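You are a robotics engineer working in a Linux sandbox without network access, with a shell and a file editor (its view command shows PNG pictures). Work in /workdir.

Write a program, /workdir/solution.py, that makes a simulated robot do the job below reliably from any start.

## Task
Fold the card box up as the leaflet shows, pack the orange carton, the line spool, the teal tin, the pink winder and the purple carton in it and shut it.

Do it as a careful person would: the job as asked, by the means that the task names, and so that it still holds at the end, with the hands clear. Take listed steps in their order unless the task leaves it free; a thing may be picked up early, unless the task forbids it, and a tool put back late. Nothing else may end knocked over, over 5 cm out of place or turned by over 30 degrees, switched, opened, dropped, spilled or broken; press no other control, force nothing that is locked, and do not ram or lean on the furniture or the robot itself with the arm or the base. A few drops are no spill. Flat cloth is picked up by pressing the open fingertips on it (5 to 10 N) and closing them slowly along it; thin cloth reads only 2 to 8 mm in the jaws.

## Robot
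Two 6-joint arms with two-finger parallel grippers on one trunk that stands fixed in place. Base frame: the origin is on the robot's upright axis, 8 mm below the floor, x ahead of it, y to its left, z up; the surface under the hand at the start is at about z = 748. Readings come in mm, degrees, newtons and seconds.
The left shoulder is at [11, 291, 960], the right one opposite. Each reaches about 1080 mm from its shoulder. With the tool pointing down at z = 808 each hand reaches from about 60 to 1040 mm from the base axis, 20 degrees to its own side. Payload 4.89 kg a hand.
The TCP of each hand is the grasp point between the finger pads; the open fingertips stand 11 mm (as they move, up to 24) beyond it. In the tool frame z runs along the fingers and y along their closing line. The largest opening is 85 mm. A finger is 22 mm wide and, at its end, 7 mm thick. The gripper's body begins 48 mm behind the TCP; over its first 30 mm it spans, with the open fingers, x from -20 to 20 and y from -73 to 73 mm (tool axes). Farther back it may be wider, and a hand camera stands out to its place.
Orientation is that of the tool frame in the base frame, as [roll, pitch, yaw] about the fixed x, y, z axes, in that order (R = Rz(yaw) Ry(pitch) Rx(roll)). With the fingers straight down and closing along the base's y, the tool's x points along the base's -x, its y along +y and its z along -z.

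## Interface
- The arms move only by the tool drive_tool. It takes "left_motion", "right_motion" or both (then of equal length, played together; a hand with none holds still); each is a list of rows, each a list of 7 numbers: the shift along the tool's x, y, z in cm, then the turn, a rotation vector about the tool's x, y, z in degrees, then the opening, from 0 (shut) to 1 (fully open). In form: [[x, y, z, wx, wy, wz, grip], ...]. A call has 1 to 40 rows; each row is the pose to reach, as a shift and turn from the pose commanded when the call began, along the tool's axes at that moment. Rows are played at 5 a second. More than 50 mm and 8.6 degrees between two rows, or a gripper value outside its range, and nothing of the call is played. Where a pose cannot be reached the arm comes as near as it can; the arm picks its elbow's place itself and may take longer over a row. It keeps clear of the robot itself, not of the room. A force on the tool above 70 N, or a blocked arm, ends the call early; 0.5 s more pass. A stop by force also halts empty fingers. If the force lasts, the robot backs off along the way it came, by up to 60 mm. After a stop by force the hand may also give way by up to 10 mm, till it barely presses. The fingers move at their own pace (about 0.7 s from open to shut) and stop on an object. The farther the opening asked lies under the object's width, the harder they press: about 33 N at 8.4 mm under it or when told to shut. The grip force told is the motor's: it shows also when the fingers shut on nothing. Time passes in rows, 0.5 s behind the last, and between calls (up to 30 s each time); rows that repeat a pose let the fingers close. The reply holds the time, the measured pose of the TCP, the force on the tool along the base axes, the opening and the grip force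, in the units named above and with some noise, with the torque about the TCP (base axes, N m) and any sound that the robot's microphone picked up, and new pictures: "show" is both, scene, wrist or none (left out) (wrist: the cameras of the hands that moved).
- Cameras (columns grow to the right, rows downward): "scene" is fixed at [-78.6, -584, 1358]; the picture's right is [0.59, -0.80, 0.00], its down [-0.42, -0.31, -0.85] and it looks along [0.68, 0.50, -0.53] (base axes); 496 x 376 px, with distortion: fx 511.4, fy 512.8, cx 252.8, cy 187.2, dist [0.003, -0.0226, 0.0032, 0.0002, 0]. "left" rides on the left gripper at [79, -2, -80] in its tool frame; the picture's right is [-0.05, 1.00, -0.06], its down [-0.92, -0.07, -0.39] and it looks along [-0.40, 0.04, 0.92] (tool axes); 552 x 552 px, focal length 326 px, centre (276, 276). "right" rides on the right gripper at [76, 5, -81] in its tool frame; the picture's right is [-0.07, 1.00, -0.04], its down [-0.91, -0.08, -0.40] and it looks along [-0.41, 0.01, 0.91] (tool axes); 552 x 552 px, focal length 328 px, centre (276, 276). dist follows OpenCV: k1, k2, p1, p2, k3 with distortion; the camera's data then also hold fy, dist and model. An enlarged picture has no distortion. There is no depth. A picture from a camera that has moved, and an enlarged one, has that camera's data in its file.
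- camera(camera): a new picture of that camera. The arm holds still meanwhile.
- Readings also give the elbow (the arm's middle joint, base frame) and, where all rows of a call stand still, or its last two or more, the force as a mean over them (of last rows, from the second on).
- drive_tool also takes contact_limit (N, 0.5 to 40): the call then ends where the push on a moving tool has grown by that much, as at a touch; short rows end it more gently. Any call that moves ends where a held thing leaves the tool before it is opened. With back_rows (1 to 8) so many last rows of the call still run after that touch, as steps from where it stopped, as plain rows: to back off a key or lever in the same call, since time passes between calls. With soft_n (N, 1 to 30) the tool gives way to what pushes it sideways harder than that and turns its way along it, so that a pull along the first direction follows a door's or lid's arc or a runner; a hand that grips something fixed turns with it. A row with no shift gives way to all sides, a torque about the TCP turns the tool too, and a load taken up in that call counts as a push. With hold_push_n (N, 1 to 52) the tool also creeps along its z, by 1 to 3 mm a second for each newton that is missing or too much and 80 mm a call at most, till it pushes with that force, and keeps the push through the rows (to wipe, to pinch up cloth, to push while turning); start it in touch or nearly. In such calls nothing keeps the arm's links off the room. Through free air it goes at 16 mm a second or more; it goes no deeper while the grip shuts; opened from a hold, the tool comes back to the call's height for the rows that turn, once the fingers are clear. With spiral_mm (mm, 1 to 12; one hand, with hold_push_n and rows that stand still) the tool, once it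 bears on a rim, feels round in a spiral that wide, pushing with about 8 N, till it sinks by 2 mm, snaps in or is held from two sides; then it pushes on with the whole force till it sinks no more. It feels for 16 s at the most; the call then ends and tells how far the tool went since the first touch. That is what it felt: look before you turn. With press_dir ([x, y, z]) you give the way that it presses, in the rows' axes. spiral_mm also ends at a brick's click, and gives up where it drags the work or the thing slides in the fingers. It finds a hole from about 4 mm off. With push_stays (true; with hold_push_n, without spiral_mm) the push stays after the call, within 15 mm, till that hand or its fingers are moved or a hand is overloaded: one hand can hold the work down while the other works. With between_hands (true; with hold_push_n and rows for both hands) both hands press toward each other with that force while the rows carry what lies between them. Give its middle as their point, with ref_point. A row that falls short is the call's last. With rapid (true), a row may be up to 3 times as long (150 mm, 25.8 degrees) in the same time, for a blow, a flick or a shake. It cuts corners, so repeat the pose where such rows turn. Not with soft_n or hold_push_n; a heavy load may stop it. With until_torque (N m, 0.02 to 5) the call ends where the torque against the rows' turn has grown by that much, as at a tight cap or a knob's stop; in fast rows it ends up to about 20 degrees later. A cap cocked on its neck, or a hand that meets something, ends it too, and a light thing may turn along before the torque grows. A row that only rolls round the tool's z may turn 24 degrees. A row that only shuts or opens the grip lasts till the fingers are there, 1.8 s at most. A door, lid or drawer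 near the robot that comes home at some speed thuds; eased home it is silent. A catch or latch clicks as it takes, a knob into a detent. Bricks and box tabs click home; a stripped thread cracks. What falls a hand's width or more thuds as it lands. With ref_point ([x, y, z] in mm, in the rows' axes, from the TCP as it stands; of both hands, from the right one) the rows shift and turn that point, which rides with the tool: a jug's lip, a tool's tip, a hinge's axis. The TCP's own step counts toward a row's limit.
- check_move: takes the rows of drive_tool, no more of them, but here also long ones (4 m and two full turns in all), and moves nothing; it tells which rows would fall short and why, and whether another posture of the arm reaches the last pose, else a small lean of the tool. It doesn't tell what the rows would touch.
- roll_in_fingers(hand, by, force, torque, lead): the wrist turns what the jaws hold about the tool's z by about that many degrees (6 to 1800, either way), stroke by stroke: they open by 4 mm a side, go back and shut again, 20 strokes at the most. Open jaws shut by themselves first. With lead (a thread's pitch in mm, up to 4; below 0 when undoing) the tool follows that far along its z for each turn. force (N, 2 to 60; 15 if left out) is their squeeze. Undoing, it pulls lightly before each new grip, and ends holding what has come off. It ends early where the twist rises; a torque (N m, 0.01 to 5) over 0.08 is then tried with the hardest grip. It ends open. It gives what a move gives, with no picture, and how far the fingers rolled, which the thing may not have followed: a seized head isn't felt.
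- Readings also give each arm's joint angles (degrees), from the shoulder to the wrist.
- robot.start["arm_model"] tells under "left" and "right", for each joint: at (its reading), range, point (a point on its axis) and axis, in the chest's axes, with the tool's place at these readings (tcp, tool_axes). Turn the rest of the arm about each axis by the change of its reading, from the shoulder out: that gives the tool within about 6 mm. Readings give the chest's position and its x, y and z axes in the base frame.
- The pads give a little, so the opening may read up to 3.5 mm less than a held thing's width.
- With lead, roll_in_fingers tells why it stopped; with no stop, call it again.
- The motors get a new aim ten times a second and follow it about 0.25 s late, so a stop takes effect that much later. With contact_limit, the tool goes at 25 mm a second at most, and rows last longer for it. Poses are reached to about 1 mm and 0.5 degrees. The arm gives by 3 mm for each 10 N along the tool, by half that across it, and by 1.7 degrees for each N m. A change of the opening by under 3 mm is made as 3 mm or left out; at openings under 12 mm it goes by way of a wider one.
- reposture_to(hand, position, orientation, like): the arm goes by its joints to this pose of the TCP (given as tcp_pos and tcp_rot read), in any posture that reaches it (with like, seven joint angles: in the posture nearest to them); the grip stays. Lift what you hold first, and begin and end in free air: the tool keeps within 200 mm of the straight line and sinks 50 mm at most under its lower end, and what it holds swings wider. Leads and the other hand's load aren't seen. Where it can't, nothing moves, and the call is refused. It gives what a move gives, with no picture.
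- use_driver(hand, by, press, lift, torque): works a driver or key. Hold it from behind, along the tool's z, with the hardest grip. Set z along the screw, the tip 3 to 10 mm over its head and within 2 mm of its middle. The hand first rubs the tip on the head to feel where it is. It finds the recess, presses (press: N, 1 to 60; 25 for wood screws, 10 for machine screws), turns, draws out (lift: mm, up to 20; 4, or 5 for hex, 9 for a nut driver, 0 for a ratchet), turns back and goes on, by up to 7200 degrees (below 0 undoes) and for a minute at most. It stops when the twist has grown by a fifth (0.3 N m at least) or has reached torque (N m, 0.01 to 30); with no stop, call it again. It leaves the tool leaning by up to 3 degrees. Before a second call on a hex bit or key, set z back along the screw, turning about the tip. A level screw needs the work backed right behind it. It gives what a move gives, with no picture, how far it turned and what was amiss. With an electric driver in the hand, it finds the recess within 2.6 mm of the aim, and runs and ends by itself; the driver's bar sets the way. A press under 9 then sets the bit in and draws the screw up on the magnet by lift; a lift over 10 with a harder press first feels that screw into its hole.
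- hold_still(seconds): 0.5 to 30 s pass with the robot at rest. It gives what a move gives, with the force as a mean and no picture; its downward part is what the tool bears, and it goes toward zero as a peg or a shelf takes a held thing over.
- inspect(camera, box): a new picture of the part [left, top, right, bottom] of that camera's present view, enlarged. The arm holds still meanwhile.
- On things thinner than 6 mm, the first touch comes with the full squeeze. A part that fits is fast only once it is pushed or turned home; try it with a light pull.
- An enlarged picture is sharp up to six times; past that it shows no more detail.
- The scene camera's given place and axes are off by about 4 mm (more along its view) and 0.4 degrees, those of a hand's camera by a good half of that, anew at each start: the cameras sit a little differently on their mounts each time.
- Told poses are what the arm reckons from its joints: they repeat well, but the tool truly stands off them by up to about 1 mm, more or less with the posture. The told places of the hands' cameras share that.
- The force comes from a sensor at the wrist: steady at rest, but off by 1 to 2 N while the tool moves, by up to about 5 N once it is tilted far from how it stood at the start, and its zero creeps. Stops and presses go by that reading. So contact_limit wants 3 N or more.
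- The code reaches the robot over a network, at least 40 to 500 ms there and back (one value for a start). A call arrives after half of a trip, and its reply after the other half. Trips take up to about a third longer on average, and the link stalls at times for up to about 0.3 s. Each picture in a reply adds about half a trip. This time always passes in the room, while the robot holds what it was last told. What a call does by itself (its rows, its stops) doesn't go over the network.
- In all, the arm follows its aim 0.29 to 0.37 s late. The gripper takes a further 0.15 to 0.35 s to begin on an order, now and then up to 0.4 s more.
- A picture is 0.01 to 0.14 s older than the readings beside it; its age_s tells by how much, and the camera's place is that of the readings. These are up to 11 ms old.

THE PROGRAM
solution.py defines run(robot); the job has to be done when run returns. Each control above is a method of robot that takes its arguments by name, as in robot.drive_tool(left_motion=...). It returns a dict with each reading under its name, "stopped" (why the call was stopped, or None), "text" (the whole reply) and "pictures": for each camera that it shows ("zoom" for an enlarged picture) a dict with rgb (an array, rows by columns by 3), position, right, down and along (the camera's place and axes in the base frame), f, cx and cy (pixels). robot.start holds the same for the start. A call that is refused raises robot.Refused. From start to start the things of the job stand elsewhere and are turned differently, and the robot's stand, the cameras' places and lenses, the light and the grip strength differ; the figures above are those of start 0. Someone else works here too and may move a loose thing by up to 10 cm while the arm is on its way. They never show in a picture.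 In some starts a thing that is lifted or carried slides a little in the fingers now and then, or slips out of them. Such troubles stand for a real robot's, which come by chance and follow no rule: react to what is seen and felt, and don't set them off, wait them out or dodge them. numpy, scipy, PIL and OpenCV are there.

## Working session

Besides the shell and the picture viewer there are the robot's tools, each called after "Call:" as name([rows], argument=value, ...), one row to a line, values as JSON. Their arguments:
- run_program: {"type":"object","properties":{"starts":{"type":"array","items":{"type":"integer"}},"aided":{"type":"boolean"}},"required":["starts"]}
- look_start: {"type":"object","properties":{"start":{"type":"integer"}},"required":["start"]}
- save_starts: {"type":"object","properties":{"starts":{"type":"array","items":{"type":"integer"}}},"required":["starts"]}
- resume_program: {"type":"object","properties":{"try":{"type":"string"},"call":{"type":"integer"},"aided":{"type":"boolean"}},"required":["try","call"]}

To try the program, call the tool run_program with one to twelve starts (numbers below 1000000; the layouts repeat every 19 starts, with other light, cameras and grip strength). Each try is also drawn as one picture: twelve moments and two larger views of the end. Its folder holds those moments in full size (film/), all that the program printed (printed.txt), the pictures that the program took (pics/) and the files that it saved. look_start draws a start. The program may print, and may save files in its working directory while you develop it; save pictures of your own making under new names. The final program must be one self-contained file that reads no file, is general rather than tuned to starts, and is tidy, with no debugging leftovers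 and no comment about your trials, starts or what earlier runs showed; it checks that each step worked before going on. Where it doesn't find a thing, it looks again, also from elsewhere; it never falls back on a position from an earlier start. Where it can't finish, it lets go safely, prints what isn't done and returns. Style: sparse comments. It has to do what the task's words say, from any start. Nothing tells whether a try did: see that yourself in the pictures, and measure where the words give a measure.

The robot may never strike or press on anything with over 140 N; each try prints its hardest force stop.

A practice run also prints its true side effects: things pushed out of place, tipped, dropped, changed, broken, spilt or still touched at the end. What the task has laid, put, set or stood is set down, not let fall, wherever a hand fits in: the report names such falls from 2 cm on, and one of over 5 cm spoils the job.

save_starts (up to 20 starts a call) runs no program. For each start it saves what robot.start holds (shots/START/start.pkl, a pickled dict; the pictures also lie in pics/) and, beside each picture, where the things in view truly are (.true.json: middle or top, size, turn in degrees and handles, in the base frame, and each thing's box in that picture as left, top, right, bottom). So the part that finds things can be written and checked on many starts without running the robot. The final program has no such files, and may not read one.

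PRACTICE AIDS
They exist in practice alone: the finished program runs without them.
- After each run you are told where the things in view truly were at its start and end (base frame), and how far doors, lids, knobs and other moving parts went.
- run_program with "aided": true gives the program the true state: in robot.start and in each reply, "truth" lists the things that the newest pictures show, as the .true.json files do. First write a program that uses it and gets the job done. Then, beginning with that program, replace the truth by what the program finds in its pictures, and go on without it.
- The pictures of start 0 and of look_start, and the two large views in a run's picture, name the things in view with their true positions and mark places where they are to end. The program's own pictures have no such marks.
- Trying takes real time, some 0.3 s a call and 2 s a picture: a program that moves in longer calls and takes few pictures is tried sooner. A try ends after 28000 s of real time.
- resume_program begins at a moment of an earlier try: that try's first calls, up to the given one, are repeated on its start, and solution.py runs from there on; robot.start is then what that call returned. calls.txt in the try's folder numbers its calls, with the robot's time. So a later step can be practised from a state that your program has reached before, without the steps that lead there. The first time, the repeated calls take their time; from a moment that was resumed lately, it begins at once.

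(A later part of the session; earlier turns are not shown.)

View /workdir/v/a.png

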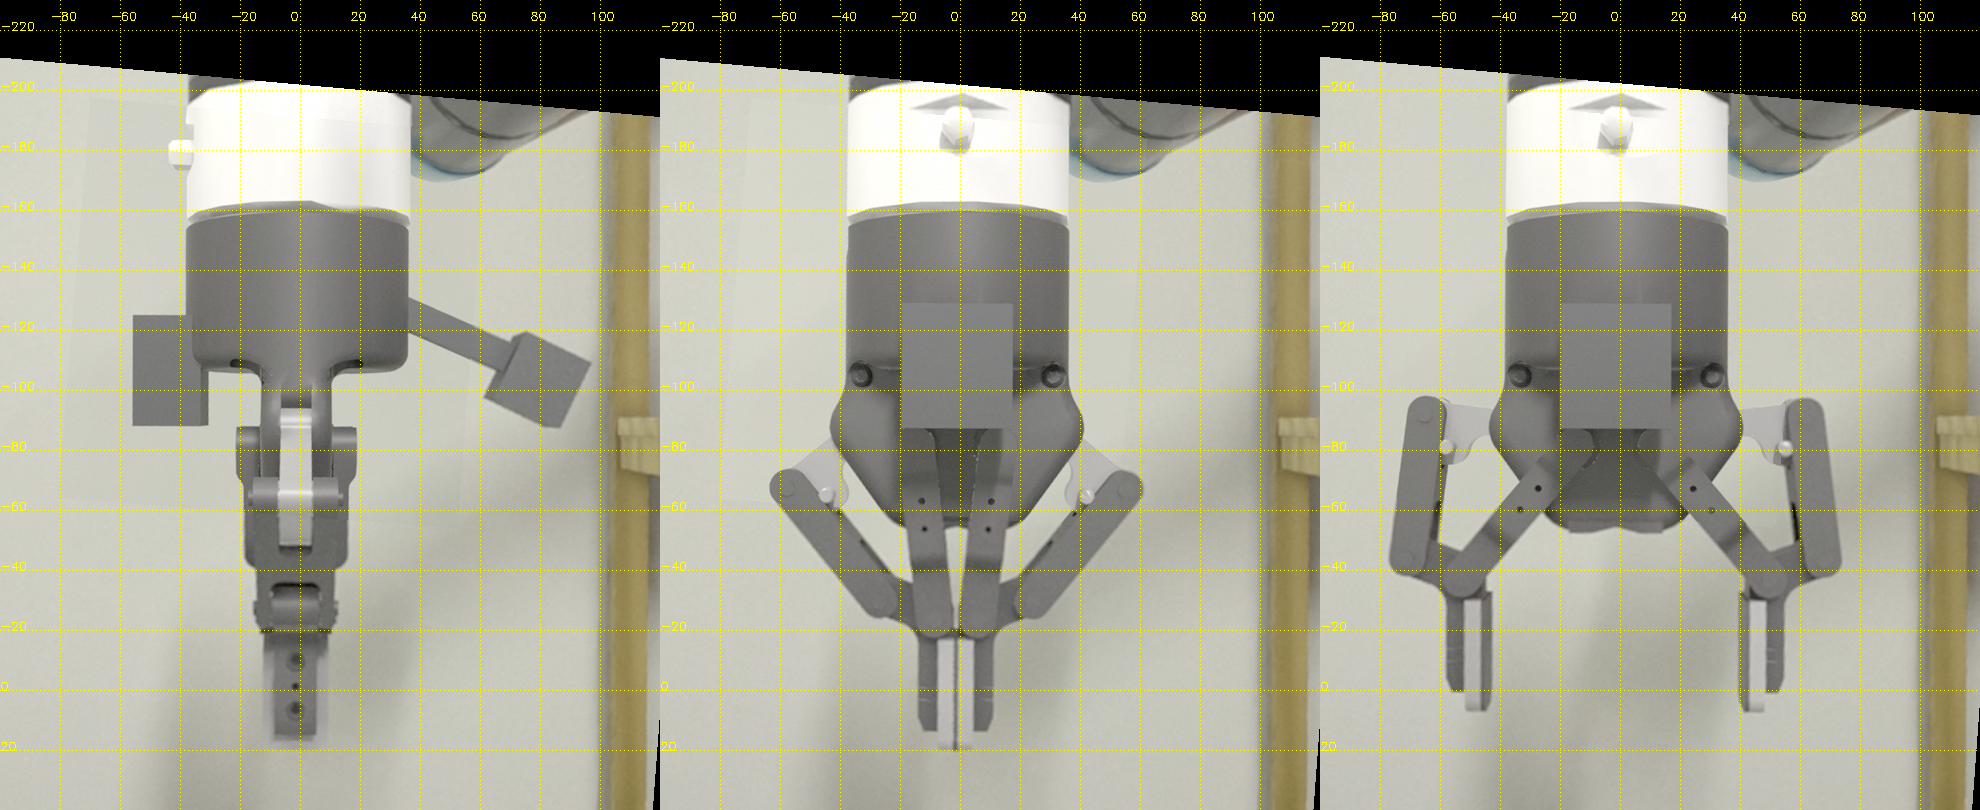

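```bash
cd /workdir; python3 -c "import mujoco;print(mujoco.__version__)"; cat > base.py <<'E'
import numpy as np
import cv2
from scipy.spatial.transform import Rotation as Rot

HANDS = ("left", "right")
DOWN = np.diag([-1.0, 1.0, -1.0])
X, Y, Z = np.eye(3)


def vec(*a):
    return np.array(a, float)


def rot(axis, deg):
    axis = np.asarray(axis, float)
    return Rot.from_rotvec(axis / np.linalg.norm(axis) * np.radians(deg)).as_matrix()


def rz(deg):
    return rot(Z, deg)


def sin(deg):
    return np.sin(np.radians(deg))


def cos(deg):
    return np.cos(np.radians(deg))


def angle(R0, R1):
    return np.degrees(Rot.from_matrix(R0.T @ R1).magnitude())


def reach(width):
    """How far the fingertips stand beyond the TCP at this opening."""
    return np.sqrt(57.2 ** 2 - (max(width, 0.0) / 2 - 5.2) ** 2) - 33.0


def tip(p, R, width=0.0):
    """The pose that puts the point between the fingertips at p."""
    return np.asarray(p, float) - R[:, 2] * reach(width), R, width


def blend(a, b, t):
    w = Rot.from_matrix(a[1].T @ b[1]).as_rotvec()
    return a[0] + (b[0] - a[0]) * t, a[1] @ Rot.from_rotvec(w * t).as_matrix(), b[2]


class Frame:
    def __init__(self, origin, yaw):
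        self.o, self.yaw, self.R = np.array(origin, float), yaw, rz(yaw)

    def point(self, p):
        return self.o + np.asarray(p, float) @ self.R.T

    def local(self, p):
        return (np.asarray(p, float) - self.o) @ self.R

    def tip(self, p, R, width=0.0):
        return tip(self.point(p), self.R @ R, width)


def tool(camera, lean=0.0, toward=0.0):
    """Fingers down with the camera at a bearing, the wrist then leant toward another."""
    return rot([-sin(toward), cos(toward), 0], lean) @ rz(camera - 180) @ DOWN


class Arms:
    def __init__(self, robot):
        self.robot = robot
        self.last = robot.start
        self.cmd = {h: (*self.pose(h), self.width(h)) for h in HANDS}

    def pose(self, h):
        r = self.last
        return (np.array(r[h + "_tcp_pos"], float),
                Rot.from_euler("xyz", r[h + "_tcp_rot"], degrees=True).as_matrix())

    def width(self, h):
        return self.last[h + "_gripper_width"]

    def force(self, h):
        return np.array(self.last[h + "_contact_force"], float)

    def sync(self, h):
        self.cmd[h] = (*self.pose(h), self.cmd[h][2])

    def go(self, step=45.0, turn=8.0, wait=0, **kw):
        paths = {h: kw.pop(h) for h in HANDS if h in kw}
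        paths = {h: p if isinstance(p, list) else [p] for h, p in paths.items()}
        count = max(map(len, paths.values()))
        paths = {h: [self.cmd[h]] + p + p[-1:] * (count - len(p)) for h, p in paths.items()}
        rows = {h: [] for h in paths}
        for k in range(count):
            n = max(max(np.linalg.norm(p[k + 1][0] - p[k][0]) / step, angle(p[k][1], p[k + 1][1]) / turn)
                    for p in paths.values())
            n = max(1, int(np.ceil(n)))
            for h, p in paths.items():
                rows[h] += [blend(p[k], p[k + 1], (i + 1) / n) for i in range(n)]
        rows = {h: r + r[-1:] * wait for h, r in rows.items()}
        for first in range(0, len(next(iter(rows.values()))), 40):
            args = {}
            for h, r in rows.items():
                p0, R0, _ = self.cmd[h]
                args[h + "_motion"] = [[*map(float, R0.T @ (p - p0) / 10),
                                        *map(float, Rot.from_matrix(R0.T @ R).as_rotvec(degrees=True)),
                                        float(np.clip(w / 85.0, 0, 1))] for p, R, w in r[first:first + 40]]
            self.last = self.robot.drive_tool(**args, **kw)
            for h, r in rows.items():
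                self.cmd[h] = r[first:first + 40][-1]
                if self.last["stopped"]:
                    self.sync(h)
            if self.last["stopped"]:
                break
        return self.last
E
cat > dev.py <<'E'

import pickle
TR = {}
NC = [0]
def upd(r):
    seen = {}
    for t in r.get("truth", []):
        TR[t["name"]] = t; seen[t["name"]] = t
    return seen
def short(n):
    return "".join(w[0] for w in n.split()[2:]).upper() if n != "card box lid" else "LID"
def rep(A, B, tag, r=None):
    r = r or A.last
    s = "%-10s t=%.0f" % (tag, A.last["time"])
    for h in HANDS:
        p, R = A.pose(h)
        s += " %s tip%s F%s w%.0f" % (h[0].upper(), np.round(B.local(p + R[:, 2] * reach(A.width(h))), 1).tolist(), np.round(A.force(h) @ B.R, 1).tolist(), A.width(h))
    seen = upd(r)
    if seen:
        b = TR["card box"]
        s += "\n        box%s %d tilt%d " % (np.round(B.local(b["centre"])).astype(int).tolist(), b["yaw"], b["tilt"])
        s += " ".join("%s=%d" % (short(n), t["now"]) for n, t in sorted(seen.items()) if "now" in t)
    if r.get("stopped"): s += " STOP " + str(r["stopped"])
    known = ("time", "left_", "right_", "chest", "left joints", "right joints")
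    ex = [l for l in r["text"].split("\n") if not l.startswith(known)]
    if ex: s += " TXT " + " / ".join(ex)
    print(s.replace(", ", ","))
def true_frame(r):
    upd(r)
    b = TR["card box"]
    return Frame([b["centre"][0], b["centre"][1], b["foot_top_z"][0]], b["yaw"])
E
cat > main.py <<'E'
def run(robot):
    A = Arms(robot)
    B = true_frame(robot.start)
    RL = tool(180, 0, 180); RR = tool(0, 0, 0)
    A.go(left=B.tip([-40, 0, 80], RL, 60), right=B.tip([150, 0, 80], RR, 0)); rep(A, B, "above")
    A.sync("left"); A.sync("right")
    A.go(left=B.tip([-40, 0, 15], RL, 60), right=B.tip([146, 0, 12], RR, 0), show="scene"); rep(A, B, "low")
    A.go(right=B.tip([146, 0, -10], RR, 0), contact_limit=4, step=1.5); rep(A, B, "touchR")
    A.last = robot.hold_still(seconds=0.5); rep(A, B, "still")
    p, R = A.pose("right"); z0 = B.local(p + R[:, 2] * reach(0))[2]
    A.go(left=B.tip([-40, 0, -10], RL, 60), contact_limit=15, step=1.5); rep(A, B, "touchL")
    A.go(right=B.tip([146, 0, z0 + 5], RR, 0)); rep(A, B, "up")
    A.sync("right")
    A.go(right=B.tip([146, 0, z0 + 0.5], RR, 0)); rep(A, B, "up")
    A.go(right=B.tip([130, 0, z0 + 0.5], RR, 0), contact_limit=3, step=1); rep(A, B, "edge")
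    p, R = A.pose("right"); x0 = B.local(p)[0]
    for a in (5, 10, 20, 30, 45):
        A.go(right=B.tip([x0 - 38 * (1 - cos(a)), 0, z0 + 0.5 + 38 * sin(a)], RR, 0), step=2, show="wrist"); rep(A, B, "a%d" % a)
E
cat > mk <<'E'
#!/bin/bash
cd /workdir; cat base.py dev.py ${@:-main.py} > solution.py; python3 -m py_compile solution.py
E
chmod +x mk; ./mk
```

```text
3.10.0
```

Call:
run_program(starts=[5], aided=true)

```text
start 5: the program ran to its end; ended at 28 s after 13 calls; force stops 0; side effects: set box is still touched; picture: runs/005_start5/film.png
truly, at the start (base frame, mm): card box middle [687.0, -49.0, 732.0], turned -75.0 degrees; orange carton middle [507.0, -216.0, 741.0], turned -52.0 degrees; card box inside top [689.0, -49.0, 733.0], turned -75.0 degrees; line spool middle [610.0, -377.0, 740.0], turned 57.0 degrees; teal tin middle [593.0, -284.0, 740.0], turned 132.0 degrees; pink winder middle [693.0, 177.0, 739.0], turned -156.0 degrees; purple carton middle [900.0, 110.0, 740.0], turned -117.0 degrees; card box left front ear middle [582.0, 37.0, 732.0], turned to 0.0 degrees (shut 90.0, open 0.0); card box left side middle [658.0, 58.0, 732.0], turned to 0.0 degrees (shut 90.0, open 0.0); card box left back ear middle [733.0, 78.0, 732.0], turned to 0.0 degrees (shut 90.0, open 0.0); card box wall top middle [590.0, -75.0, 732.0], turned to -0.0 degrees (shut 90.0, open 0.0); card box front wall middle [612.0, -70.0, 732.0], turned to -0.0 degrees (shut 90.0, open 0.0); card box inner wall middle [569.0, -81.0, 732.0], turned to 0.0 degrees (shut 90.0, open 0.0); card box right front ear middle [640.0, -176.0, 732.0], turned to 0.0 degrees (shut 90.0, open 0.0); card box back wall middle [763.0, -28.0, 732.0], turned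 to -0.0 degrees (shut 90.0, open 0.0); card box left lid wing middle [809.0, 89.0, 732.0], turned to 0.0 degrees (shut 90.0, open 0.0)
truly, at the end (base frame, mm): card box middle [687.0, -48.0, 732.0], turned -75.0 degrees; card box inside top [689.0, -47.0, 733.0], turned -75.0 degrees; pink winder middle [693.0, 177.0, 739.0], turned -156.0 degrees; purple carton middle [900.0, 110.0, 740.0], turned -117.0 degrees; card box right side middle [717.0, -154.0, 732.0], turned to 0.1 degrees (shut 90.0, open 0.0); card box left side middle [658.0, 59.0, 732.0], turned to 0.0 degrees (shut 90.0, open 0.0); card box back wall middle [763.0, -27.0, 732.0], turned to -0.0 degrees (shut 90.0, open 0.0); card box front wall middle [612.0, -69.0, 732.0], turned to 0.0 degrees (shut 90.0, open 0.0); card box right front ear middle [640.0, -175.0, 732.0], turned to 0.0 degrees (shut 90.0, open 0.0); card box right back ear middle [791.0, -133.0, 732.0], turned to 0.0 degrees (shut 90.0, open 0.0); card box left back ear middle [732.0, 79.0, 732.0], turned to 0.0 degrees (shut 90.0, open 0.0); card box left front ear middle [581.0, 38.0, 732.0], turned to 0.0 degrees (shut 90.0, open 0.0); card box wall top middle [590.0, -75.0, 732.0], turned to -0.0 degrees (shut 90.0, open 0.0); card box inner wall middle [569.0, -80.0, 732.0], turned to -0.0 degrees (shut 90.0, open 0.0); card box lid middle [833.0, -7.0, 732.0], turned to 0.0 degrees (shut 90.0, open 0.0); card box right lid wing middle [862.0, -104.0, 732.0], turned to 0.0 degrees (shut 90.0, open 0.0)
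truly, parts that move: card box left front ear turns from 90 (shut) to 0 (open) degrees: 0 at the start, 0 to 0 on the way, 0 at the end; card box left side turns from 90 (shut) to 0 (open) degrees: 0 at the start, 0 to 0 on the way, 0 at the end; card box left back ear turns from 90 (shut) to 0 (open) degrees: 0 at the start, 0 to 0 on the way, 0 at the end; card box wall top turns from 90 (shut) to 0 (open) degrees: -0 at the start, -0 to -0 on the way, -0 at the end; card box front wall turns from 90 (shut) to 0 (open) degrees: -0 at the start, -0 to -0 on the way, 0 at the end; card box inner wall turns from 90 (shut) to 0 (open) degrees: 0 at the start, 0 to 0 on the way, -0 at the end; card box right front ear turns from 90 (shut) to 0 (open) degrees: 0 at the start, 0 to 0 on the way, 0 at the end; card box back wall turns from 90 (shut) to 0 (open) degrees: -0 at the start, -0 to -0 on the way, -0 at the end
ip[-40.8,-0.4,14.5] F[0.3,-0.8,0.3] w60 R tip[145.3,-0.1,0.2] F[0.1,-0.3,0.6] w0
        box[0,0,2] -75 tilt0 BW=0 FW=0 LBE=0 LFE=0 LS=0 RBE=0 RFE=0 RS=0 WT=0
touchL     t=14 L tip[-40.9,-0.0,3.1] F[0.4,0.1,2.6] w60 R tip[145.3,-0.2,0.1] F[0.2,-0.5,0.7] w0
        box[0,1,2] -75 tilt0 BW=0 FW=0 LBE=0 LFE=0 LS=0 RBE=0 RFE=0 RS=0 WT=0 STOP stopped in row 15 (left hand): the force on the tool changed by as much as was asked; the commanded pose now lies on the row's line,as far along as the tool got TXT stopped in row 15 (left hand): the force on the tool changed by as much as was asked; the commanded pose now lies on the row's line,as far along as the tool got
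up         t=15 L tip[-40.9,0.0,3.1] F[0.4,0.5,2.8] w60 R tip[146.3,-0.9,5.3] F[0.0,-0.2,0.1] w0
        box[0,1,2] -75 tilt0 BW=0 FW=0 LBE=0 LFE=0 LS=0 RBE=0 RFE=0 RS=0 WT=0
up         t=16 L tip[-40.9,0.0,3.1] F[0.2,0.0,2.7] w60 R tip[146.1,1.0,0.6] F[0.1,0.1,0.5] w0
        box[0,1,2] -75 tilt0 BW=0 FW=0 LBE=0 LFE=0 LS=0 RBE=0 RFE=0 RS=0 WT=0
edge       t=19 L tip[-41.3,-0.4,3.1] F[-0.2,-0.6,0.9] w60 R tip[139.9,0.8,0.9] F[0.4,-0.1,0.3] w0
        box[-1,0,2] -75 tilt0 BW=0 FW=0 LBE=0 LFE=0 LS=0 RBE=0 RFE=0 RS=0 WT=0 STOP stopped in row 9 (right hand): the force on the tool changed by as much as was asked; the commanded pose now lies on the row's line,as far along as the tool got TXT stopped in row 9 (right hand): the force on the tool changed by as much as was asked; the commanded pose now lies on the row's line,as far along as the tool got
a5         t=20 L tip[-41.2,-0.2,3.2] F[0.7,-0.6,0.3] w60 R tip[139.8,-0.5,3.2] F[0.5,-0.0,0.0] w0
        box[-1,0,2] -75 tilt0 BW=0 FW=0 IW=0 LBE=0 LFE=0 LS=0 LID=0 RBE=0 RFE=0 RLW=0 RS=0 WT=0
a10        t=22 L tip[-41.3,-0.2,3.2] F[0.7,-0.5,0.0] w60 R tip[139.6,-0.6,6.4] F[0.5,0.1,0.0] w0
        box[-1,0,2] -75 tilt0 BW=0 FW=0 IW=0 LBE=0 LFE=0 LS=0 LID=0 RBE=0 RFE=0 RLW=0 RS=0 WT=0
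a20        t=24 L tip[-41.2,-0.2,3.2] F[0.9,-0.5,-0.1] w60 R tip[137.7,0.3,13.0] F[0.2,-0.3,-0.2] w0
        box[-1,0,2] -75 tilt0 BW=0 FW=0 IW=0 LBE=0 LFE=0 LS=0 LID=0 RBE=0 RFE=0 RLW=0 RS=0 WT=0
a30        t=26 L tip[-41.3,-0.2,3.2] F[0.4,-0.6,0.3] w60 R tip[135.0,-0.2,19.2] F[0.2,0.3,-0.2] w0
        box[-1,0,2] -75 tilt0 BW=0 FW=0 IW=0 LBE=0 LFE=0 LS=0 LID=0 RBE=0 RFE=0 RLW=0 RS=0 WT=0
a45        t=28 L tip[-41.2,-0.2,3.2] F[0.7,-0.6,0.0] w60 R tip[129.4,0.0,27.7] F[0.3,-0.7,0.2] w0
        box[-1,0,2] -75 tilt0 BW=0 FW=0 IW=0 LBE=0 LFE=0 LS=0 LID=0 RBE=0 RFE=0 RLW=0 RS=0 WT=0
```

```bash
cd /workdir; head -8 runs/005_start5/printed.txt | cut -c1-200; python3 - <<'E'
s=open('dev.py').read()
s=s.replace('''    if r.get("stopped"): s += " STOP " + str(r["stopped"])
''','''    if r.get("stopped"): s += " STOP " + str(r["stopped"]).replace("; the commanded pose now lies on the row's line, as far along as the tool got","").replace("the force on the tool changed by as much as was asked","touch")
''').replace('known = ("time",','known = ("stopped", "time",').replace('    print(s.replace(", ", ","))','    log(s.replace(", ", ","))')
s=s.replace("    if seen:\n","    if seen and r.get('pictures'):\n")
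s+='''
def log(*a):
    with open("log.txt", "a") as f: print(*a, file=f)
'''
open('dev.py','w').write(s)
E
cat > lg <<'E'
#!/bin/bash
d=$(ls -d /workdir/runs/* | tail -${1:-1} | head -1); echo $d; cat $d/log.txt; tail -15 $d/printed.txt; tail -1 $d/calls.txt; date
E
chmod +x lg
cat > main.py <<'E'
def run(robot):
    A = Arms(robot)
    B = true_frame(robot.start)
    RL = tool(180, 0, 180); RR = tool(0, 0, 0)
    A.go(left=B.tip([-40, 0, 80], RL, 60), right=B.tip([150, 0, 80], RR, 0))
    A.go(left=B.tip([-40, 0, 8], RL, 60), right=B.tip([146, 0, 6], RR, 0)); rep(A, B, "low")
    A.go(right=B.tip([146, 0, -10], RR, 0), contact_limit=4, step=1.5); rep(A, B, "touchR")
    p, R = A.pose("right"); z0 = B.local(p + R[:, 2] * reach(0))[2]
    A.go(left=B.tip([-40, 0, z0 + 3 - 6], RL, 60), step=2); rep(A, B, "pressL")
    A.go(right=B.tip([146, 0, z0 + 0.3], RR, 0)); rep(A, B, "up")
    A.go(right=B.tip([130, 0, z0 + 0.3], RR, 0), contact_limit=3, step=1); rep(A, B, "edge")
    p, R = A.pose("right"); x0 = B.local(p)[0]
    for a in (0, 5, 10, 20, 30, 45, 60):
        A.go(right=B.tip([x0 - 1.0 - 38 * (1 - cos(a)), 0, z0 + 0.3 + 38 * sin(a)], RR, 0), step=2, show="wrist"); rep(A, B, "a%d" % a)
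E
./mk
```

```text
above      t=4 L tip[-39.8,0.0,80.8] F[0.3,-0.1,0.1] w60 R tip[150.3,0.5,80.2] F[0.2,-0.3,0.5] w0
        box[0,0,2] -75 tilt0 BW=0 FW=0 LBE=0 LFE=0 LS=0 RBE=0 RFE=0 RS=0 WT=0
low        t=5 L tip[-40.8,-0.6,14.4] F[0.1,-0.7,0.3] w60 R tip[145.2,-0.1,11.7] F[-0.1,0.1,0.8] w0
        box[0,0,2] -75 tilt0 BW=0 FW=0 LBE=0 LFE=0 LS=0 RBE=0 RFE=0 RS=0 WT=0
touchR     t=8 L tip[-40.8,-0.4,14.5] F[0.2,-0.8,0.2] w60 R tip[145.2,-0.2,0.1] F[-0.3,-0.3,1.0] w0
        box[0,0,2] -75 tilt0 BW=0 FW=0 LBE=0 LFE=0 LS=0 RBE=0 RFE=0 RS=0 WT=0 STOP stopped in row 11 (right hand): the force on the tool changed by as much as was asked; the commanded pose now lies on
still      t=10 L tip[-40.8,-0.4,14.5] F[0.3,-0.8,0.3] w60 R tip[145.3,-0.1,0.2] F[0.1,-0.3,0.6] w0
        box[0,0,2] -75 tilt0 BW=0 FW=0 LBE=0 LFE=0 LS=0 RBE=0 RFE=0 RS=0 WT=0
```

Call:
run_program(starts=[5], aided=true)

```text
start 5: the program ran to its end; ended at 26 s after 13 calls; force stops 0; side effects: set box is still touched; picture: runs/006_start5/film.png
truly, at the start (base frame, mm): card box middle [687.0, -49.0, 732.0], turned -75.0 degrees; orange carton middle [507.0, -216.0, 741.0], turned -52.0 degrees; card box inside top [689.0, -49.0, 733.0], turned -75.0 degrees; line spool middle [610.0, -377.0, 740.0], turned 57.0 degrees; teal tin middle [593.0, -284.0, 740.0], turned 132.0 degrees; pink winder middle [693.0, 177.0, 739.0], turned -156.0 degrees; purple carton middle [900.0, 110.0, 740.0], turned -117.0 degrees; card box left front ear middle [582.0, 37.0, 732.0], turned to 0.0 degrees (shut 90.0, open 0.0); card box left side middle [658.0, 58.0, 732.0], turned to 0.0 degrees (shut 90.0, open 0.0); card box left back ear middle [733.0, 78.0, 732.0], turned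 to 0.0 degrees (shut 90.0, open 0.0); card box wall top middle [590.0, -75.0, 732.0], turned to -0.0 degrees (shut 90.0, open 0.0); card box front wall middle [612.0, -70.0, 732.0], turned to -0.0 degrees (shut 90.0, open 0.0); card box inner wall middle [569.0, -81.0, 732.0], turned to 0.0 degrees (shut 90.0, open 0.0); card box right front ear middle [640.0, -176.0, 732.0], turned to 0.0 degrees (shut 90.0, open 0.0); card box back wall middle [763.0, -28.0, 732.0], turned to -0.0 degrees (shut 90.0, open 0.0); card box left lid wing middle [809.0, 89.0, 732.0], turned to 0.0 degrees (shut 90.0, open 0.0)
truly, at the end (base frame, mm): card box middle [687.0, -48.0, 732.0], turned -75.0 degrees; card box inside top [689.0, -48.0, 733.0], turned -75.0 degrees; pink winder middle [693.0, 177.0, 739.0], turned -156.0 degrees; purple carton middle [900.0, 110.0, 740.0], turned -117.0 degrees; card box right side middle [716.0, -155.0, 732.0], turned to 1.2 degrees (shut 90.0, open 0.0); card box left side middle [658.0, 58.0, 732.0], turned to 0.0 degrees (shut 90.0, open 0.0); card box back wall middle [763.0, -28.0, 732.0], turned to -0.0 degrees (shut 90.0, open 0.0); card box front wall middle [612.0, -69.0, 732.0], turned to 0.0 degrees (shut 90.0, open 0.0); card box right front ear middle [639.0, -176.0, 732.0], turned to -0.0 degrees (shut 90.0, open 0.0); card box right back ear middle [791.0, -135.0, 732.0], turned to 0.0 degrees (shut 90.0, open 0.0); card box left back ear middle [733.0, 78.0, 732.0], turned to 0.0 degrees (shut 90.0, open 0.0); card box left front ear middle [582.0, 38.0, 732.0], turned to 0.0 degrees (shut 90.0, open 0.0); card box wall top middle [590.0, -75.0, 732.0], turned to -0.0 degrees (shut 90.0, open 0.0); card box inner wall middle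 [569.0, -80.0, 732.0], turned to -0.0 degrees (shut 90.0, open 0.0); card box lid middle [833.0, -9.0, 732.0], turned to 0.0 degrees (shut 90.0, open 0.0); card box right lid wing middle [862.0, -106.0, 732.0], turned to 0.0 degrees (shut 90.0, open 0.0)
truly, parts that move: card box left front ear turns from 90 (shut) to 0 (open) degrees: 0 at the start, 0 to 0 on the way, 0 at the end; card box left side turns from 90 (shut) to 0 (open) degrees: 0 at the start, 0 to 0 on the way, 0 at the end; card box left back ear turns from 90 (shut) to 0 (open) degrees: 0 at the start, 0 to 0 on the way, 0 at the end; card box wall top turns from 90 (shut) to 0 (open) degrees: -0 at the start, -0 to -0 on the way, -0 at the end; card box front wall turns from 90 (shut) to 0 (open) degrees: -0 at the start, -0 to -0 on the way, 0 at the end; card box inner wall turns from 90 (shut) to 0 (open) degrees: 0 at the start, 0 to 0 on the way, -0 at the end; card box right front ear turns from 90 (shut) to 0 (open) degrees: 0 at the start, 0 to 0 on the way, -0 at the end; card box back wall turns from 90 (shut) to 0 (open) degrees: -0 at the start, -0 to -0 on the way, -0 at the end
```

```bash
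cd /workdir; ./lg
```

```text
/workdir/runs/006_start5
low        t=5 L tip[-39.7,-0.4,7.9] F[0.2,-0.5,0.4] w60 R tip[145.8,0.1,6.4] F[-0.1,0.1,0.7] w0
touchR     t=7 L tip[-39.8,-0.3,7.9] F[0.4,-0.6,0.3] w60 R tip[145.8,0.1,0.1] F[0.3,0.2,0.9] w0 STOP stopped in row 7 (right hand): touch
pressL     t=9 L tip[-39.8,0.3,2.8] F[-2.3,-1.9,12.5] w62 R tip[145.8,-0.0,0.3] F[0.1,-0.0,0.2] w0
up         t=11 L tip[-39.7,0.3,2.8] F[-2.6,-1.9,12.9] w62 R tip[145.5,-0.2,0.6] F[0.4,-0.5,0.4] w0
edge       t=13 L tip[-39.6,0.3,3.2] F[0.1,-0.0,2.3] w60 R tip[140.6,0.2,0.7] F[0.7,0.0,0.6] w0 STOP stopped in row 9 (right hand): touch
a0         t=15 L tip[-39.9,0.1,3.1] F[-0.7,-0.4,2.3] w60 R tip[139.8,-0.5,0.4] F[2.0,0.1,0.0] w0
        box[-1,0,2] -75 tilt0 BW=0 FW=0 LBE=0 LFE=0 LS=0 RBE=0 RFE=0 RS=0 WT=0
a5         t=16 L tip[-39.8,0.2,3.1] F[-0.9,-0.4,1.7] w60 R tip[139.7,-0.7,3.0] F[1.1,-0.5,-0.3] w0
        box[-1,0,2] -75 tilt0 BW=0 FW=0 LBE=0 LFE=0 LS=0 RBE=0 RFE=0 RS=1 WT=0
a10        t=18 L tip[-39.8,0.1,3.1] F[-0.9,-0.2,1.9] w60 R tip[138.7,-0.3,6.2] F[0.4,-0.1,-0.4] w0
        box[-1,0,2] -75 tilt0 BW=0 FW=0 LBE=0 LFE=0 LS=0 RBE=0 RFE=0 RS=1 WT=0
a20        t=20 L tip[-39.7,0.2,3.1] F[-0.6,-0.3,2.3] w60 R tip[137.9,0.1,13.2] F[0.1,-0.0,0.6] w0
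        box[-1,0,2] -75 tilt0 BW=0 FW=0 LBE=0 LFE=0 LS=0 RBE=0 RFE=0 RS=1 WT=0
a30        t=22 L tip[-39.8,0.1,3.2] F[-0.5,-0.1,1.7] w60 R tip[134.5,-0.3,19.1] F[0.5,0.2,0.0] w0
        box[-1,0,2] -75 tilt0 BW=0 FW=0 LBE=0 LFE=0 LS=0 RBE=0 RFE=0 RS=1 WT=0
a45        t=24 L tip[-39.7,0.2,3.1] F[-0.5,-0.4,1.9] w60 R tip[128.7,-0.2,27.0] F[0.6,-0.4,-0.4] w0
        box[-1,0,2] -75 tilt0 BW=0 FW=0 LBE=0 LFE=0 LS=0 RBE=0 RFE=0 RS=1 WT=0
a60        t=26 L tip[-39.7,0.2,3.1] F[-0.6,-0.6,2.4] w60 R tip[121.0,-0.3,32.8] F[0.6,-0.2,0.2] w0
        box[-1,0,2] -75 tilt0 BW=0 FW=0 LBE=0 LFE=0 LS=0 RBE=0 RFE=0 RS=1 WT=0
13 26.0 s drive_tool
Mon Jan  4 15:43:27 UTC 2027
```

```bash
cd /workdir; python3 - <<'E'
s=open('base.py').read()
s=s.replace('''                if self.last["stopped"]:
                    self.sync(h)
            if self.last["stopped"]:
''','''            if self.last["stopped"]:
                for h in HANDS:
                    self.sync(h)
''')
open('base.py','w').write(s)
E
cat > main.py <<'E'
def run(robot):
    A = Arms(robot)
    B = Frame([687,-49,730],-75)
    RL = tool(180, 0, 180); RR = tool(0, 0, 0)
    z0=0.1
    p, R = A.pose("right"); x0 = B.local(p)[0]
    A.go(left=B.tip([-40, 0, z0 + 3 - 9], RL, 60), step=2); rep(A, B, "pressL")
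    for a in (0, 5, 10, 20, 30, 45, 60):
        A.go(right=B.tip([x0 - 1.8 - 38 * (1 - cos(a)), 0, z0 + 0.3 + 38 * sin(a)], RR, 0), step=2, show="wrist"); rep(A, B, "a%d" % a)
E
./mk
```

```text
(no output)
```

Call:
resume_program(try="006_start5", call=6, aided=true)

```text
start 5: the program ran to its end; ended at 29 s after 8 calls; force stops 0; side effects: set box is still touched; picture: runs/007_start5/film.png
truly, at the start (base frame, mm): card box middle [687.0, -49.0, 732.0], turned -75.0 degrees; orange carton middle [507.0, -216.0, 741.0], turned -52.0 degrees; card box inside top [689.0, -49.0, 733.0], turned -75.0 degrees; line spool middle [610.0, -377.0, 740.0], turned 57.0 degrees; teal tin middle [593.0, -284.0, 740.0], turned 132.0 degrees; pink winder middle [693.0, 177.0, 739.0], turned -156.0 degrees; purple carton middle [900.0, 110.0, 740.0], turned -117.0 degrees; card box left front ear middle [582.0, 37.0, 732.0], turned to 0.0 degrees (shut 90.0, open 0.0); card box left side middle [658.0, 58.0, 732.0], turned to 0.0 degrees (shut 90.0, open 0.0); card box left back ear middle [733.0, 78.0, 732.0], turned to 0.0 degrees (shut 90.0, open 0.0); card box wall top middle [590.0, -75.0, 732.0], turned to -0.0 degrees (shut 90.0, open 0.0); card box front wall middle [612.0, -70.0, 732.0], turned to -0.0 degrees (shut 90.0, open 0.0); card box inner wall middle [569.0, -81.0, 732.0], turned to 0.0 degrees (shut 90.0, open 0.0); card box right front ear middle [640.0, -176.0, 732.0], turned to 0.0 degrees (shut 90.0, open 0.0); card box back wall middle [763.0, -28.0, 732.0], turned to -0.0 degrees (shut 90.0, open 0.0); card box left lid wing middle [809.0, 89.0, 732.0], turned to 0.0 degrees (shut 90.0, open 0.0)
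truly, at the end (base frame, mm): card box middle [688.0, -49.0, 732.0], turned -75.0 degrees; card box inside top [689.0, -49.0, 733.0], turned -75.0 degrees; pink winder middle [693.0, 177.0, 739.0], turned -156.0 degrees; purple carton middle [900.0, 110.0, 740.0], turned -117.0 degrees; card box right side middle [717.0, -156.0, 732.0], turned to -0.0 degrees (shut 90.0, open 0.0); card box left side middle [659.0, 58.0, 732.0], turned to 0.0 degrees (shut 90.0, open 0.0); card box back wall middle [763.0, -29.0, 732.0], turned to 0.0 degrees (shut 90.0, open 0.0); card box front wall middle [612.0, -70.0, 732.0], turned to 0.0 degrees (shut 90.0, open 0.0); card box right front ear middle [640.0, -176.0, 732.0], turned to 0.0 degrees (shut 90.0, open 0.0); card box right back ear middle [791.0, -135.0, 732.0], turned to 0.0 degrees (shut 90.0, open 0.0); card box left back ear middle [734.0, 78.0, 732.0], turned to 0.0 degrees (shut 90.0, open 0.0); card box left front ear middle [582.0, 37.0, 732.0], turned to 0.0 degrees (shut 90.0, open 0.0); card box wall top middle [591.0, -75.0, 732.0], turned to -0.0 degrees (shut 90.0, open 0.0); card box inner wall middle [569.0, -81.0, 732.0], turned to -0.0 degrees (shut 90.0, open 0.0); card box lid middle [834.0, -9.0, 732.0], turned to -0.0 degrees (shut 90.0, open 0.0); card box left lid wing middle [810.0, 88.0, 732.0], turned to 0.0 degrees (shut 90.0, open 0.0)
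truly, parts that move: card box left front ear turns from 90 (shut) to 0 (open) degrees: 0 at the start, 0 to 0 on the way, 0 at the end; card box left side turns from 90 (shut) to 0 (open) degrees: 0 at the start, 0 to 0 on the way, 0 at the end; card box left back ear turns from 90 (shut) to 0 (open) degrees: 0 at the start, 0 to 0 on the way, 0 at the end; card box wall top turns from 90 (shut) to 0 (open) degrees: -0 at the start, -0 to -0 on the way, -0 at the end; card box front wall turns from 90 (shut) to 0 (open) degrees: -0 at the start, -0 to -0 on the way, 0 at the end; card box inner wall turns from 90 (shut) to 0 (open) degrees: 0 at the start, 0 to 0 on the way, -0 at the end; card box right front ear turns from 90 (shut) to 0 (open) degrees: 0 at the start, 0 to 0 on the way, 0 at the end; card box back wall turns from 90 (shut) to 0 (open) degrees: -0 at the start, -0 to -0 on the way, 0 at the end
```

```bash
cd /workdir; ./lg
```

```text
/workdir/runs/007_start5
pressL     t=16 L tip[-39.8,0.8,2.5] F[-3.8,-2.6,18.6] w64 R tip[140.6,0.1,0.8] F[0.6,0.3,0.6] w0
a0         t=17 L tip[-39.8,0.9,2.5] F[-3.6,-2.7,18.5] w64 R tip[140.7,0.1,0.6] F[4.6,0.7,1.0] w0
        box[0,1,2] -75 tilt0 BW=0 FW=0 LBE=0 LFE=0 LS=0 RBE=0 RFE=0 RS=0 WT=0
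a5         t=19 L tip[-39.8,0.9,2.5] F[-3.8,-2.5,18.8] w64 R tip[140.7,-0.4,3.1] F[3.4,-0.2,-1.2] w0
        box[0,1,2] -75 tilt0 BW=0 FW=0 LBE=0 LFE=0 LS=0 RBE=0 RFE=0 RS=3 WT=0
a10        t=20 L tip[-39.8,0.9,2.5] F[-3.8,-2.7,18.5] w64 R tip[140.2,-0.3,6.3] F[5.9,-0.0,-1.8] w0
        box[0,1,2] -75 tilt0 BW=0 FW=0 LBE=0 LFE=0 LS=0 RBE=0 RFE=0 RS=8 WT=0
a20        t=22 L tip[-39.8,0.9,2.5] F[-3.9,-2.8,18.7] w64 R tip[136.3,-0.6,13.7] F[0.5,-0.4,0.3] w0
        box[0,1,2] -75 tilt0 BW=0 FW=0 LBE=0 LFE=0 LS=0 RBE=0 RFE=0 RS=0 WT=0
a30        t=24 L tip[-39.7,0.8,2.5] F[-3.7,-2.4,18.7] w64 R tip[133.6,-0.1,19.5] F[0.5,0.2,0.0] w0
        box[0,1,2] -75 tilt0 BW=0 FW=0 LBE=0 LFE=0 LS=0 RBE=0 RFE=0 RS=0 WT=0
a45        t=26 L tip[-39.7,0.8,2.5] F[-3.1,-2.5,18.5] w64 R tip[128.0,-0.1,27.4] F[0.7,0.2,-0.3] w0
        box[0,1,2] -75 tilt0 BW=0 FW=0 LBE=0 LFE=0 LS=0 RBE=0 RFE=0 RS=0 WT=0
a60        t=29 L tip[-39.6,0.8,2.5] F[-3.0,-2.4,18.5] w64 R tip[120.0,-0.3,33.5] F[0.7,-0.5,0.1] w0
        box[0,1,2] -75 tilt0 BW=0 FW=0 LBE=0 LFE=0 LS=0 RBE=0 RFE=0 RS=0 WT=0
14 28.7 s drive_tool
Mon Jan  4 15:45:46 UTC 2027
```

```bash
cd /workdir; cat > main.py <<'E'
def run(robot):
    A = Arms(robot)
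    B = Frame([687,-49,730],-75)
    RL = tool(180, 0, 180); RR = tool(0, 0, 0)
    z0=0.1
    A.go(left=B.tip([-40, 0, z0 + 3 - 10], RL, 60), step=2); rep(A, B, "pressL")
    for RR, half, amax in ((tool(0), 11, 20),(tool(-90), 6.5, 20),(tool(-90), 6.5, 30),(tool(-90), 6.5, 45)):
        A.go(right=B.tip([155, 0, 20], RR, 0))
        A.go(right=B.tip([129.5+half+4, 0, z0+0.2], RR, 0)); rep(A, B, "pre")
        r = 38 - 3.5
        A.go(right=B.tip([91.5+half+r, 0, z0+0.2], RR, 0), step=3); rep(A, B, "push")
        A.go(right=[B.tip([91.5 + half + r * cos(a), 0, z0 + 0.2 + r * sin(a)], RR, 0) for a in np.arange(5, amax+1, 5)], show="scene"); rep(A, B, "a%d" % amax)
        a=amax; r=48
        A.go(right=B.tip([91.5 + half + r * cos(a), 0, z0 + 0.2 + r * sin(a)], RR, 0), show="scene"); rep(A, B, "off")
        if TR["card box right side"]["now"]>2: break
E
./mk
```

```text
(no output)
```

Call:
resume_program(try="006_start5", call=6, aided=true)

```text
start 5: the program ran to its end; ended at 24 s after 6 calls; force stops 0; side effects: set box is still touched; picture: runs/008_start5/film.png
truly, at the start (base frame, mm): card box middle [687.0, -49.0, 732.0], turned -75.0 degrees; orange carton middle [507.0, -216.0, 741.0], turned -52.0 degrees; card box inside top [689.0, -49.0, 733.0], turned -75.0 degrees; line spool middle [610.0, -377.0, 740.0], turned 57.0 degrees; teal tin middle [593.0, -284.0, 740.0], turned 132.0 degrees; pink winder middle [693.0, 177.0, 739.0], turned -156.0 degrees; purple carton middle [900.0, 110.0, 740.0], turned -117.0 degrees; card box left front ear middle [582.0, 37.0, 732.0], turned to 0.0 degrees (shut 90.0, open 0.0); card box left side middle [658.0, 58.0, 732.0], turned to 0.0 degrees (shut 90.0, open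 0.0); card box left back ear middle [733.0, 78.0, 732.0], turned to 0.0 degrees (shut 90.0, open 0.0); card box wall top middle [590.0, -75.0, 732.0], turned to -0.0 degrees (shut 90.0, open 0.0); card box front wall middle [612.0, -70.0, 732.0], turned to -0.0 degrees (shut 90.0, open 0.0); card box inner wall middle [569.0, -81.0, 732.0], turned to 0.0 degrees (shut 90.0, open 0.0); card box right front ear middle [640.0, -176.0, 732.0], turned to 0.0 degrees (shut 90.0, open 0.0); card box back wall middle [763.0, -28.0, 732.0], turned to -0.0 degrees (shut 90.0, open 0.0); card box left lid wing middle [809.0, 89.0, 732.0], turned to 0.0 degrees (shut 90.0, open 0.0)
truly, at the end (base frame, mm): card box middle [688.0, -49.0, 732.0], turned -75.0 degrees; card box inside top [689.0, -48.0, 733.0], turned -75.0 degrees; pink winder middle [693.0, 177.0, 739.0], turned -156.0 degrees; purple carton middle [900.0, 110.0, 740.0], turned -117.0 degrees; card box right side middle [717.0, -156.0, 732.0], turned to 2.3 degrees (shut 90.0, open 0.0); card box left side middle [659.0, 58.0, 732.0], turned to 0.0 degrees (shut 90.0, open 0.0); card box back wall middle [763.0, -28.0, 732.0], turned to 0.0 degrees (shut 90.0, open 0.0); card box front wall middle [612.0, -69.0, 732.0], turned to 0.0 degrees (shut 90.0, open 0.0); card box right front ear middle [640.0, -176.0, 732.0], turned to 0.0 degrees (shut 90.0, open 0.0); card box right back ear middle [792.0, -135.0, 732.0], turned to 0.0 degrees (shut 90.0, open 0.0); card box left back ear middle [733.0, 78.0, 732.0], turned to 0.0 degrees (shut 90.0, open 0.0); card box left front ear middle [582.0, 37.0, 732.0], turned to 0.0 degrees (shut 90.0, open 0.0); card box wall top middle [591.0, -75.0, 732.0], turned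 to -0.0 degrees (shut 90.0, open 0.0); card box inner wall middle [569.0, -81.0, 732.0], turned to -0.0 degrees (shut 90.0, open 0.0); card box lid middle [834.0, -9.0, 732.0], turned to 0.0 degrees (shut 90.0, open 0.0); card box left lid wing middle [809.0, 89.0, 732.0], turned to 0.0 degrees (shut 90.0, open 0.0)
truly, parts that move: card box left front ear turns from 90 (shut) to 0 (open) degrees: 0 at the start, 0 to 0 on the way, 0 at the end; card box left side turns from 90 (shut) to 0 (open) degrees: 0 at the start, 0 to 0 on the way, 0 at the end; card box left back ear turns from 90 (shut) to 0 (open) degrees: 0 at the start, 0 to 0 on the way, 0 at the end; card box wall top turns from 90 (shut) to 0 (open) degrees: -0 at the start, -0 to -0 on the way, -0 at the end; card box front wall turns from 90 (shut) to 0 (open) degrees: -0 at the start, -0 to -0 on the way, 0 at the end; card box inner wall turns from 90 (shut) to 0 (open) degrees: 0 at the start, 0 to 0 on the way, -0 at the end; card box right front ear turns from 90 (shut) to 0 (open) degrees: 0 at the start, 0 to 0 on the way, 0 at the end; card box back wall turns from 90 (shut) to 0 (open) degrees: -0 at the start, -0 to -0 on the way, 0 at the end
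```

```bash
cd /workdir; ./lg
```

```text
/workdir/runs/008_start5
pressL     t=16 L tip[-39.8,0.9,2.4] F[-4.6,-3.1,20.7] w64 R tip[140.6,0.1,0.8] F[1.0,0.7,0.6] w0
pre        t=19 L tip[-39.7,0.8,2.4] F[-4.5,-3.2,20.8] w64 R tip[144.7,-0.9,0.3] F[0.5,-0.1,0.3] w0
push       t=20 L tip[-39.7,0.8,2.4] F[-4.4,-3.0,20.6] w64 R tip[140.5,-1.1,0.5] F[7.9,-2.0,1.2] w0
a20        t=22 L tip[-39.8,1.0,2.4] F[-4.8,-3.1,21.1] w64 R tip[138.9,-0.8,12.0] F[10.0,0.4,-1.3] w0
        box[0,1,2] -75 tilt0 BW=0 FW=0 IW=0 LBE=0 LFE=0 LS=0 LID=0 RBE=0 RFE=0 RLW=0 RS=17 WT=0
off        t=23 L tip[-39.8,1.0,2.4] F[-5.1,-2.9,21.0] w64 R tip[146.8,-0.3,16.6] F[0.6,-0.7,0.0] w0
        box[0,1,2] -75 tilt0 BW=0 FW=0 IW=0 LBE=0 LFE=0 LLW=0 LS=0 LID=0 RBE=0 RFE=0 RS=2 WT=0
12 23.4 s drive_tool
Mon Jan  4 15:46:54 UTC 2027
```

```bash
cd /workdir; cat > main.py <<'E'
def run(robot):
    A = Arms(robot)
    B = Frame([687,-49,730],-75)
    RL = tool(180, 0, 180); RR = tool(0, 0, 0)
    z0=0.1
    A.go(left=B.tip([-40, 0, z0 + 3 - 10], RL, 60), step=2); rep(A, B, "pressL")
    half=11; r=38-3.5; amax=50
    A.go(right=B.tip([91.5+half+r, 0, z0+0.2], RR, 0), step=3); rep(A, B, "push")
    A.go(right=[B.tip([91.5 + half + r * cos(a), 0, z0 + 0.2 + r * sin(a)], RR, 0) for a in np.arange(5, amax+1, 5)], show="scene"); rep(A, B, "a%d" % amax)
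    A.go(right=B.tip([91.5 + half + 50, 0, 40], RR, 0), show="scene"); rep(A, B, "off")
    RR=tool(0,15,0)
    def wall(a, s=26):
        # inner bottom edge of finger on the outer face of the wall at radius s
        c = vec(91.5+s*cos(a)+1.5*sin(a), 0, 1.5+s*sin(a)-1.5*cos(a))
        return B.tip(c+RR[:,0]*11, RR, 0)
    A.go(right=[B.tip([150, 0, 30], RR, 0),B.tip([145, 0, 8], RR, 0)])
    for a in (70, 90, 105, 115):
        A.go(right=[wall(b) for b in np.arange(25,a+1,5)] if a==70 else [wall(a)], step=6, show="wrist"); rep(A, B, "a%d" % a)
        A.go(right=wall(a-40), step=6, show="wrist"); rep(A, B, "off")
    A.last=robot.hold_still(seconds=20)
    rep(A,B,"wait",robot.camera(camera="scene"))
E
./mk
```

```text
(no output)
```

Call:
resume_program(try="006_start5", call=6, aided=true)

```text
start 5: the program ran to its end; ended at 63 s after 15 calls; force stops 0; side effects: set box is still touched; picture: runs/009_start5/film.png
truly, at the start (base frame, mm): card box middle [687.0, -49.0, 732.0], turned -75.0 degrees; orange carton middle [507.0, -216.0, 741.0], turned -52.0 degrees; card box inside top [689.0, -49.0, 733.0], turned -75.0 degrees; line spool middle [610.0, -377.0, 740.0], turned 57.0 degrees; teal tin middle [593.0, -284.0, 740.0], turned 132.0 degrees; pink winder middle [693.0, 177.0, 739.0], turned -156.0 degrees; purple carton middle [900.0, 110.0, 740.0], turned -117.0 degrees; card box left front ear middle [582.0, 37.0, 732.0], turned to 0.0 degrees (shut 90.0, open 0.0); card box left side middle [658.0, 58.0, 732.0], turned to 0.0 degrees (shut 90.0, open 0.0); card box left back ear middle [733.0, 78.0, 732.0], turned to 0.0 degrees (shut 90.0, open 0.0); card box wall top middle [590.0, -75.0, 732.0], turned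 to -0.0 degrees (shut 90.0, open 0.0); card box front wall middle [612.0, -70.0, 732.0], turned to -0.0 degrees (shut 90.0, open 0.0); card box inner wall middle [569.0, -81.0, 732.0], turned to 0.0 degrees (shut 90.0, open 0.0); card box right front ear middle [640.0, -176.0, 732.0], turned to 0.0 degrees (shut 90.0, open 0.0); card box back wall middle [763.0, -28.0, 732.0], turned to -0.0 degrees (shut 90.0, open 0.0); card box left lid wing middle [809.0, 89.0, 732.0], turned to 0.0 degrees (shut 90.0, open 0.0)
truly, at the end (base frame, mm): card box middle [688.0, -49.0, 732.0], turned -75.0 degrees; card box inside top [690.0, -49.0, 733.0], turned -75.0 degrees; pink winder middle [693.0, 177.0, 739.0], turned -156.0 degrees; purple carton middle [900.0, 110.0, 740.0], turned -117.0 degrees; card box right side middle [717.0, -156.0, 733.0], turned to 4.9 degrees (shut 90.0, open 0.0); card box left side middle [659.0, 57.0, 732.0], turned to 0.0 degrees (shut 90.0, open 0.0); card box back wall middle [764.0, -29.0, 732.0], turned to 0.0 degrees (shut 90.0, open 0.0); card box right front ear middle [640.0, -177.0, 733.0], turned to 0.0 degrees (shut 90.0, open 0.0); card box right back ear middle [792.0, -136.0, 733.0], turned to 0.0 degrees (shut 90.0, open 0.0); card box front wall middle [613.0, -70.0, 732.0], turned to 0.0 degrees (shut 90.0, open 0.0); card box left back ear middle [734.0, 77.0, 732.0], turned to 0.0 degrees (shut 90.0, open 0.0); card box left front ear middle [583.0, 37.0, 732.0], turned to 0.0 degrees (shut 90.0, open 0.0); card box wall top middle [591.0, -76.0, 732.0], turned to -0.0 degrees (shut 90.0, open 0.0); card box inner wall middle [570.0, -81.0, 732.0], turned to -0.0 degrees (shut 90.0, open 0.0); card box lid middle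 [834.0, -10.0, 732.0], turned to -0.0 degrees (shut 90.0, open 0.0); card box right lid wing middle [863.0, -107.0, 732.0], turned to -0.0 degrees (shut 90.0, open 0.0)
truly, parts that move: card box left front ear turns from 90 (shut) to 0 (open) degrees: 0 at the start, 0 to 0 on the way, 0 at the end; card box left side turns from 90 (shut) to 0 (open) degrees: 0 at the start, 0 to 0 on the way, 0 at the end; card box left back ear turns from 90 (shut) to 0 (open) degrees: 0 at the start, 0 to 0 on the way, 0 at the end; card box wall top turns from 90 (shut) to 0 (open) degrees: -0 at the start, -0 to -0 on the way, -0 at the end; card box front wall turns from 90 (shut) to 0 (open) degrees: -0 at the start, -0 to -0 on the way, 0 at the end; card box inner wall turns from 90 (shut) to 0 (open) degrees: 0 at the start, 0 to 0 on the way, -0 at the end; card box right front ear turns from 90 (shut) to 0 (open) degrees: 0 at the start, 0 to 0 on the way, 0 at the end; card box back wall turns from 90 (shut) to 0 (open) degrees: -0 at the start, -0 to -0 on the way, 0 at the end
```

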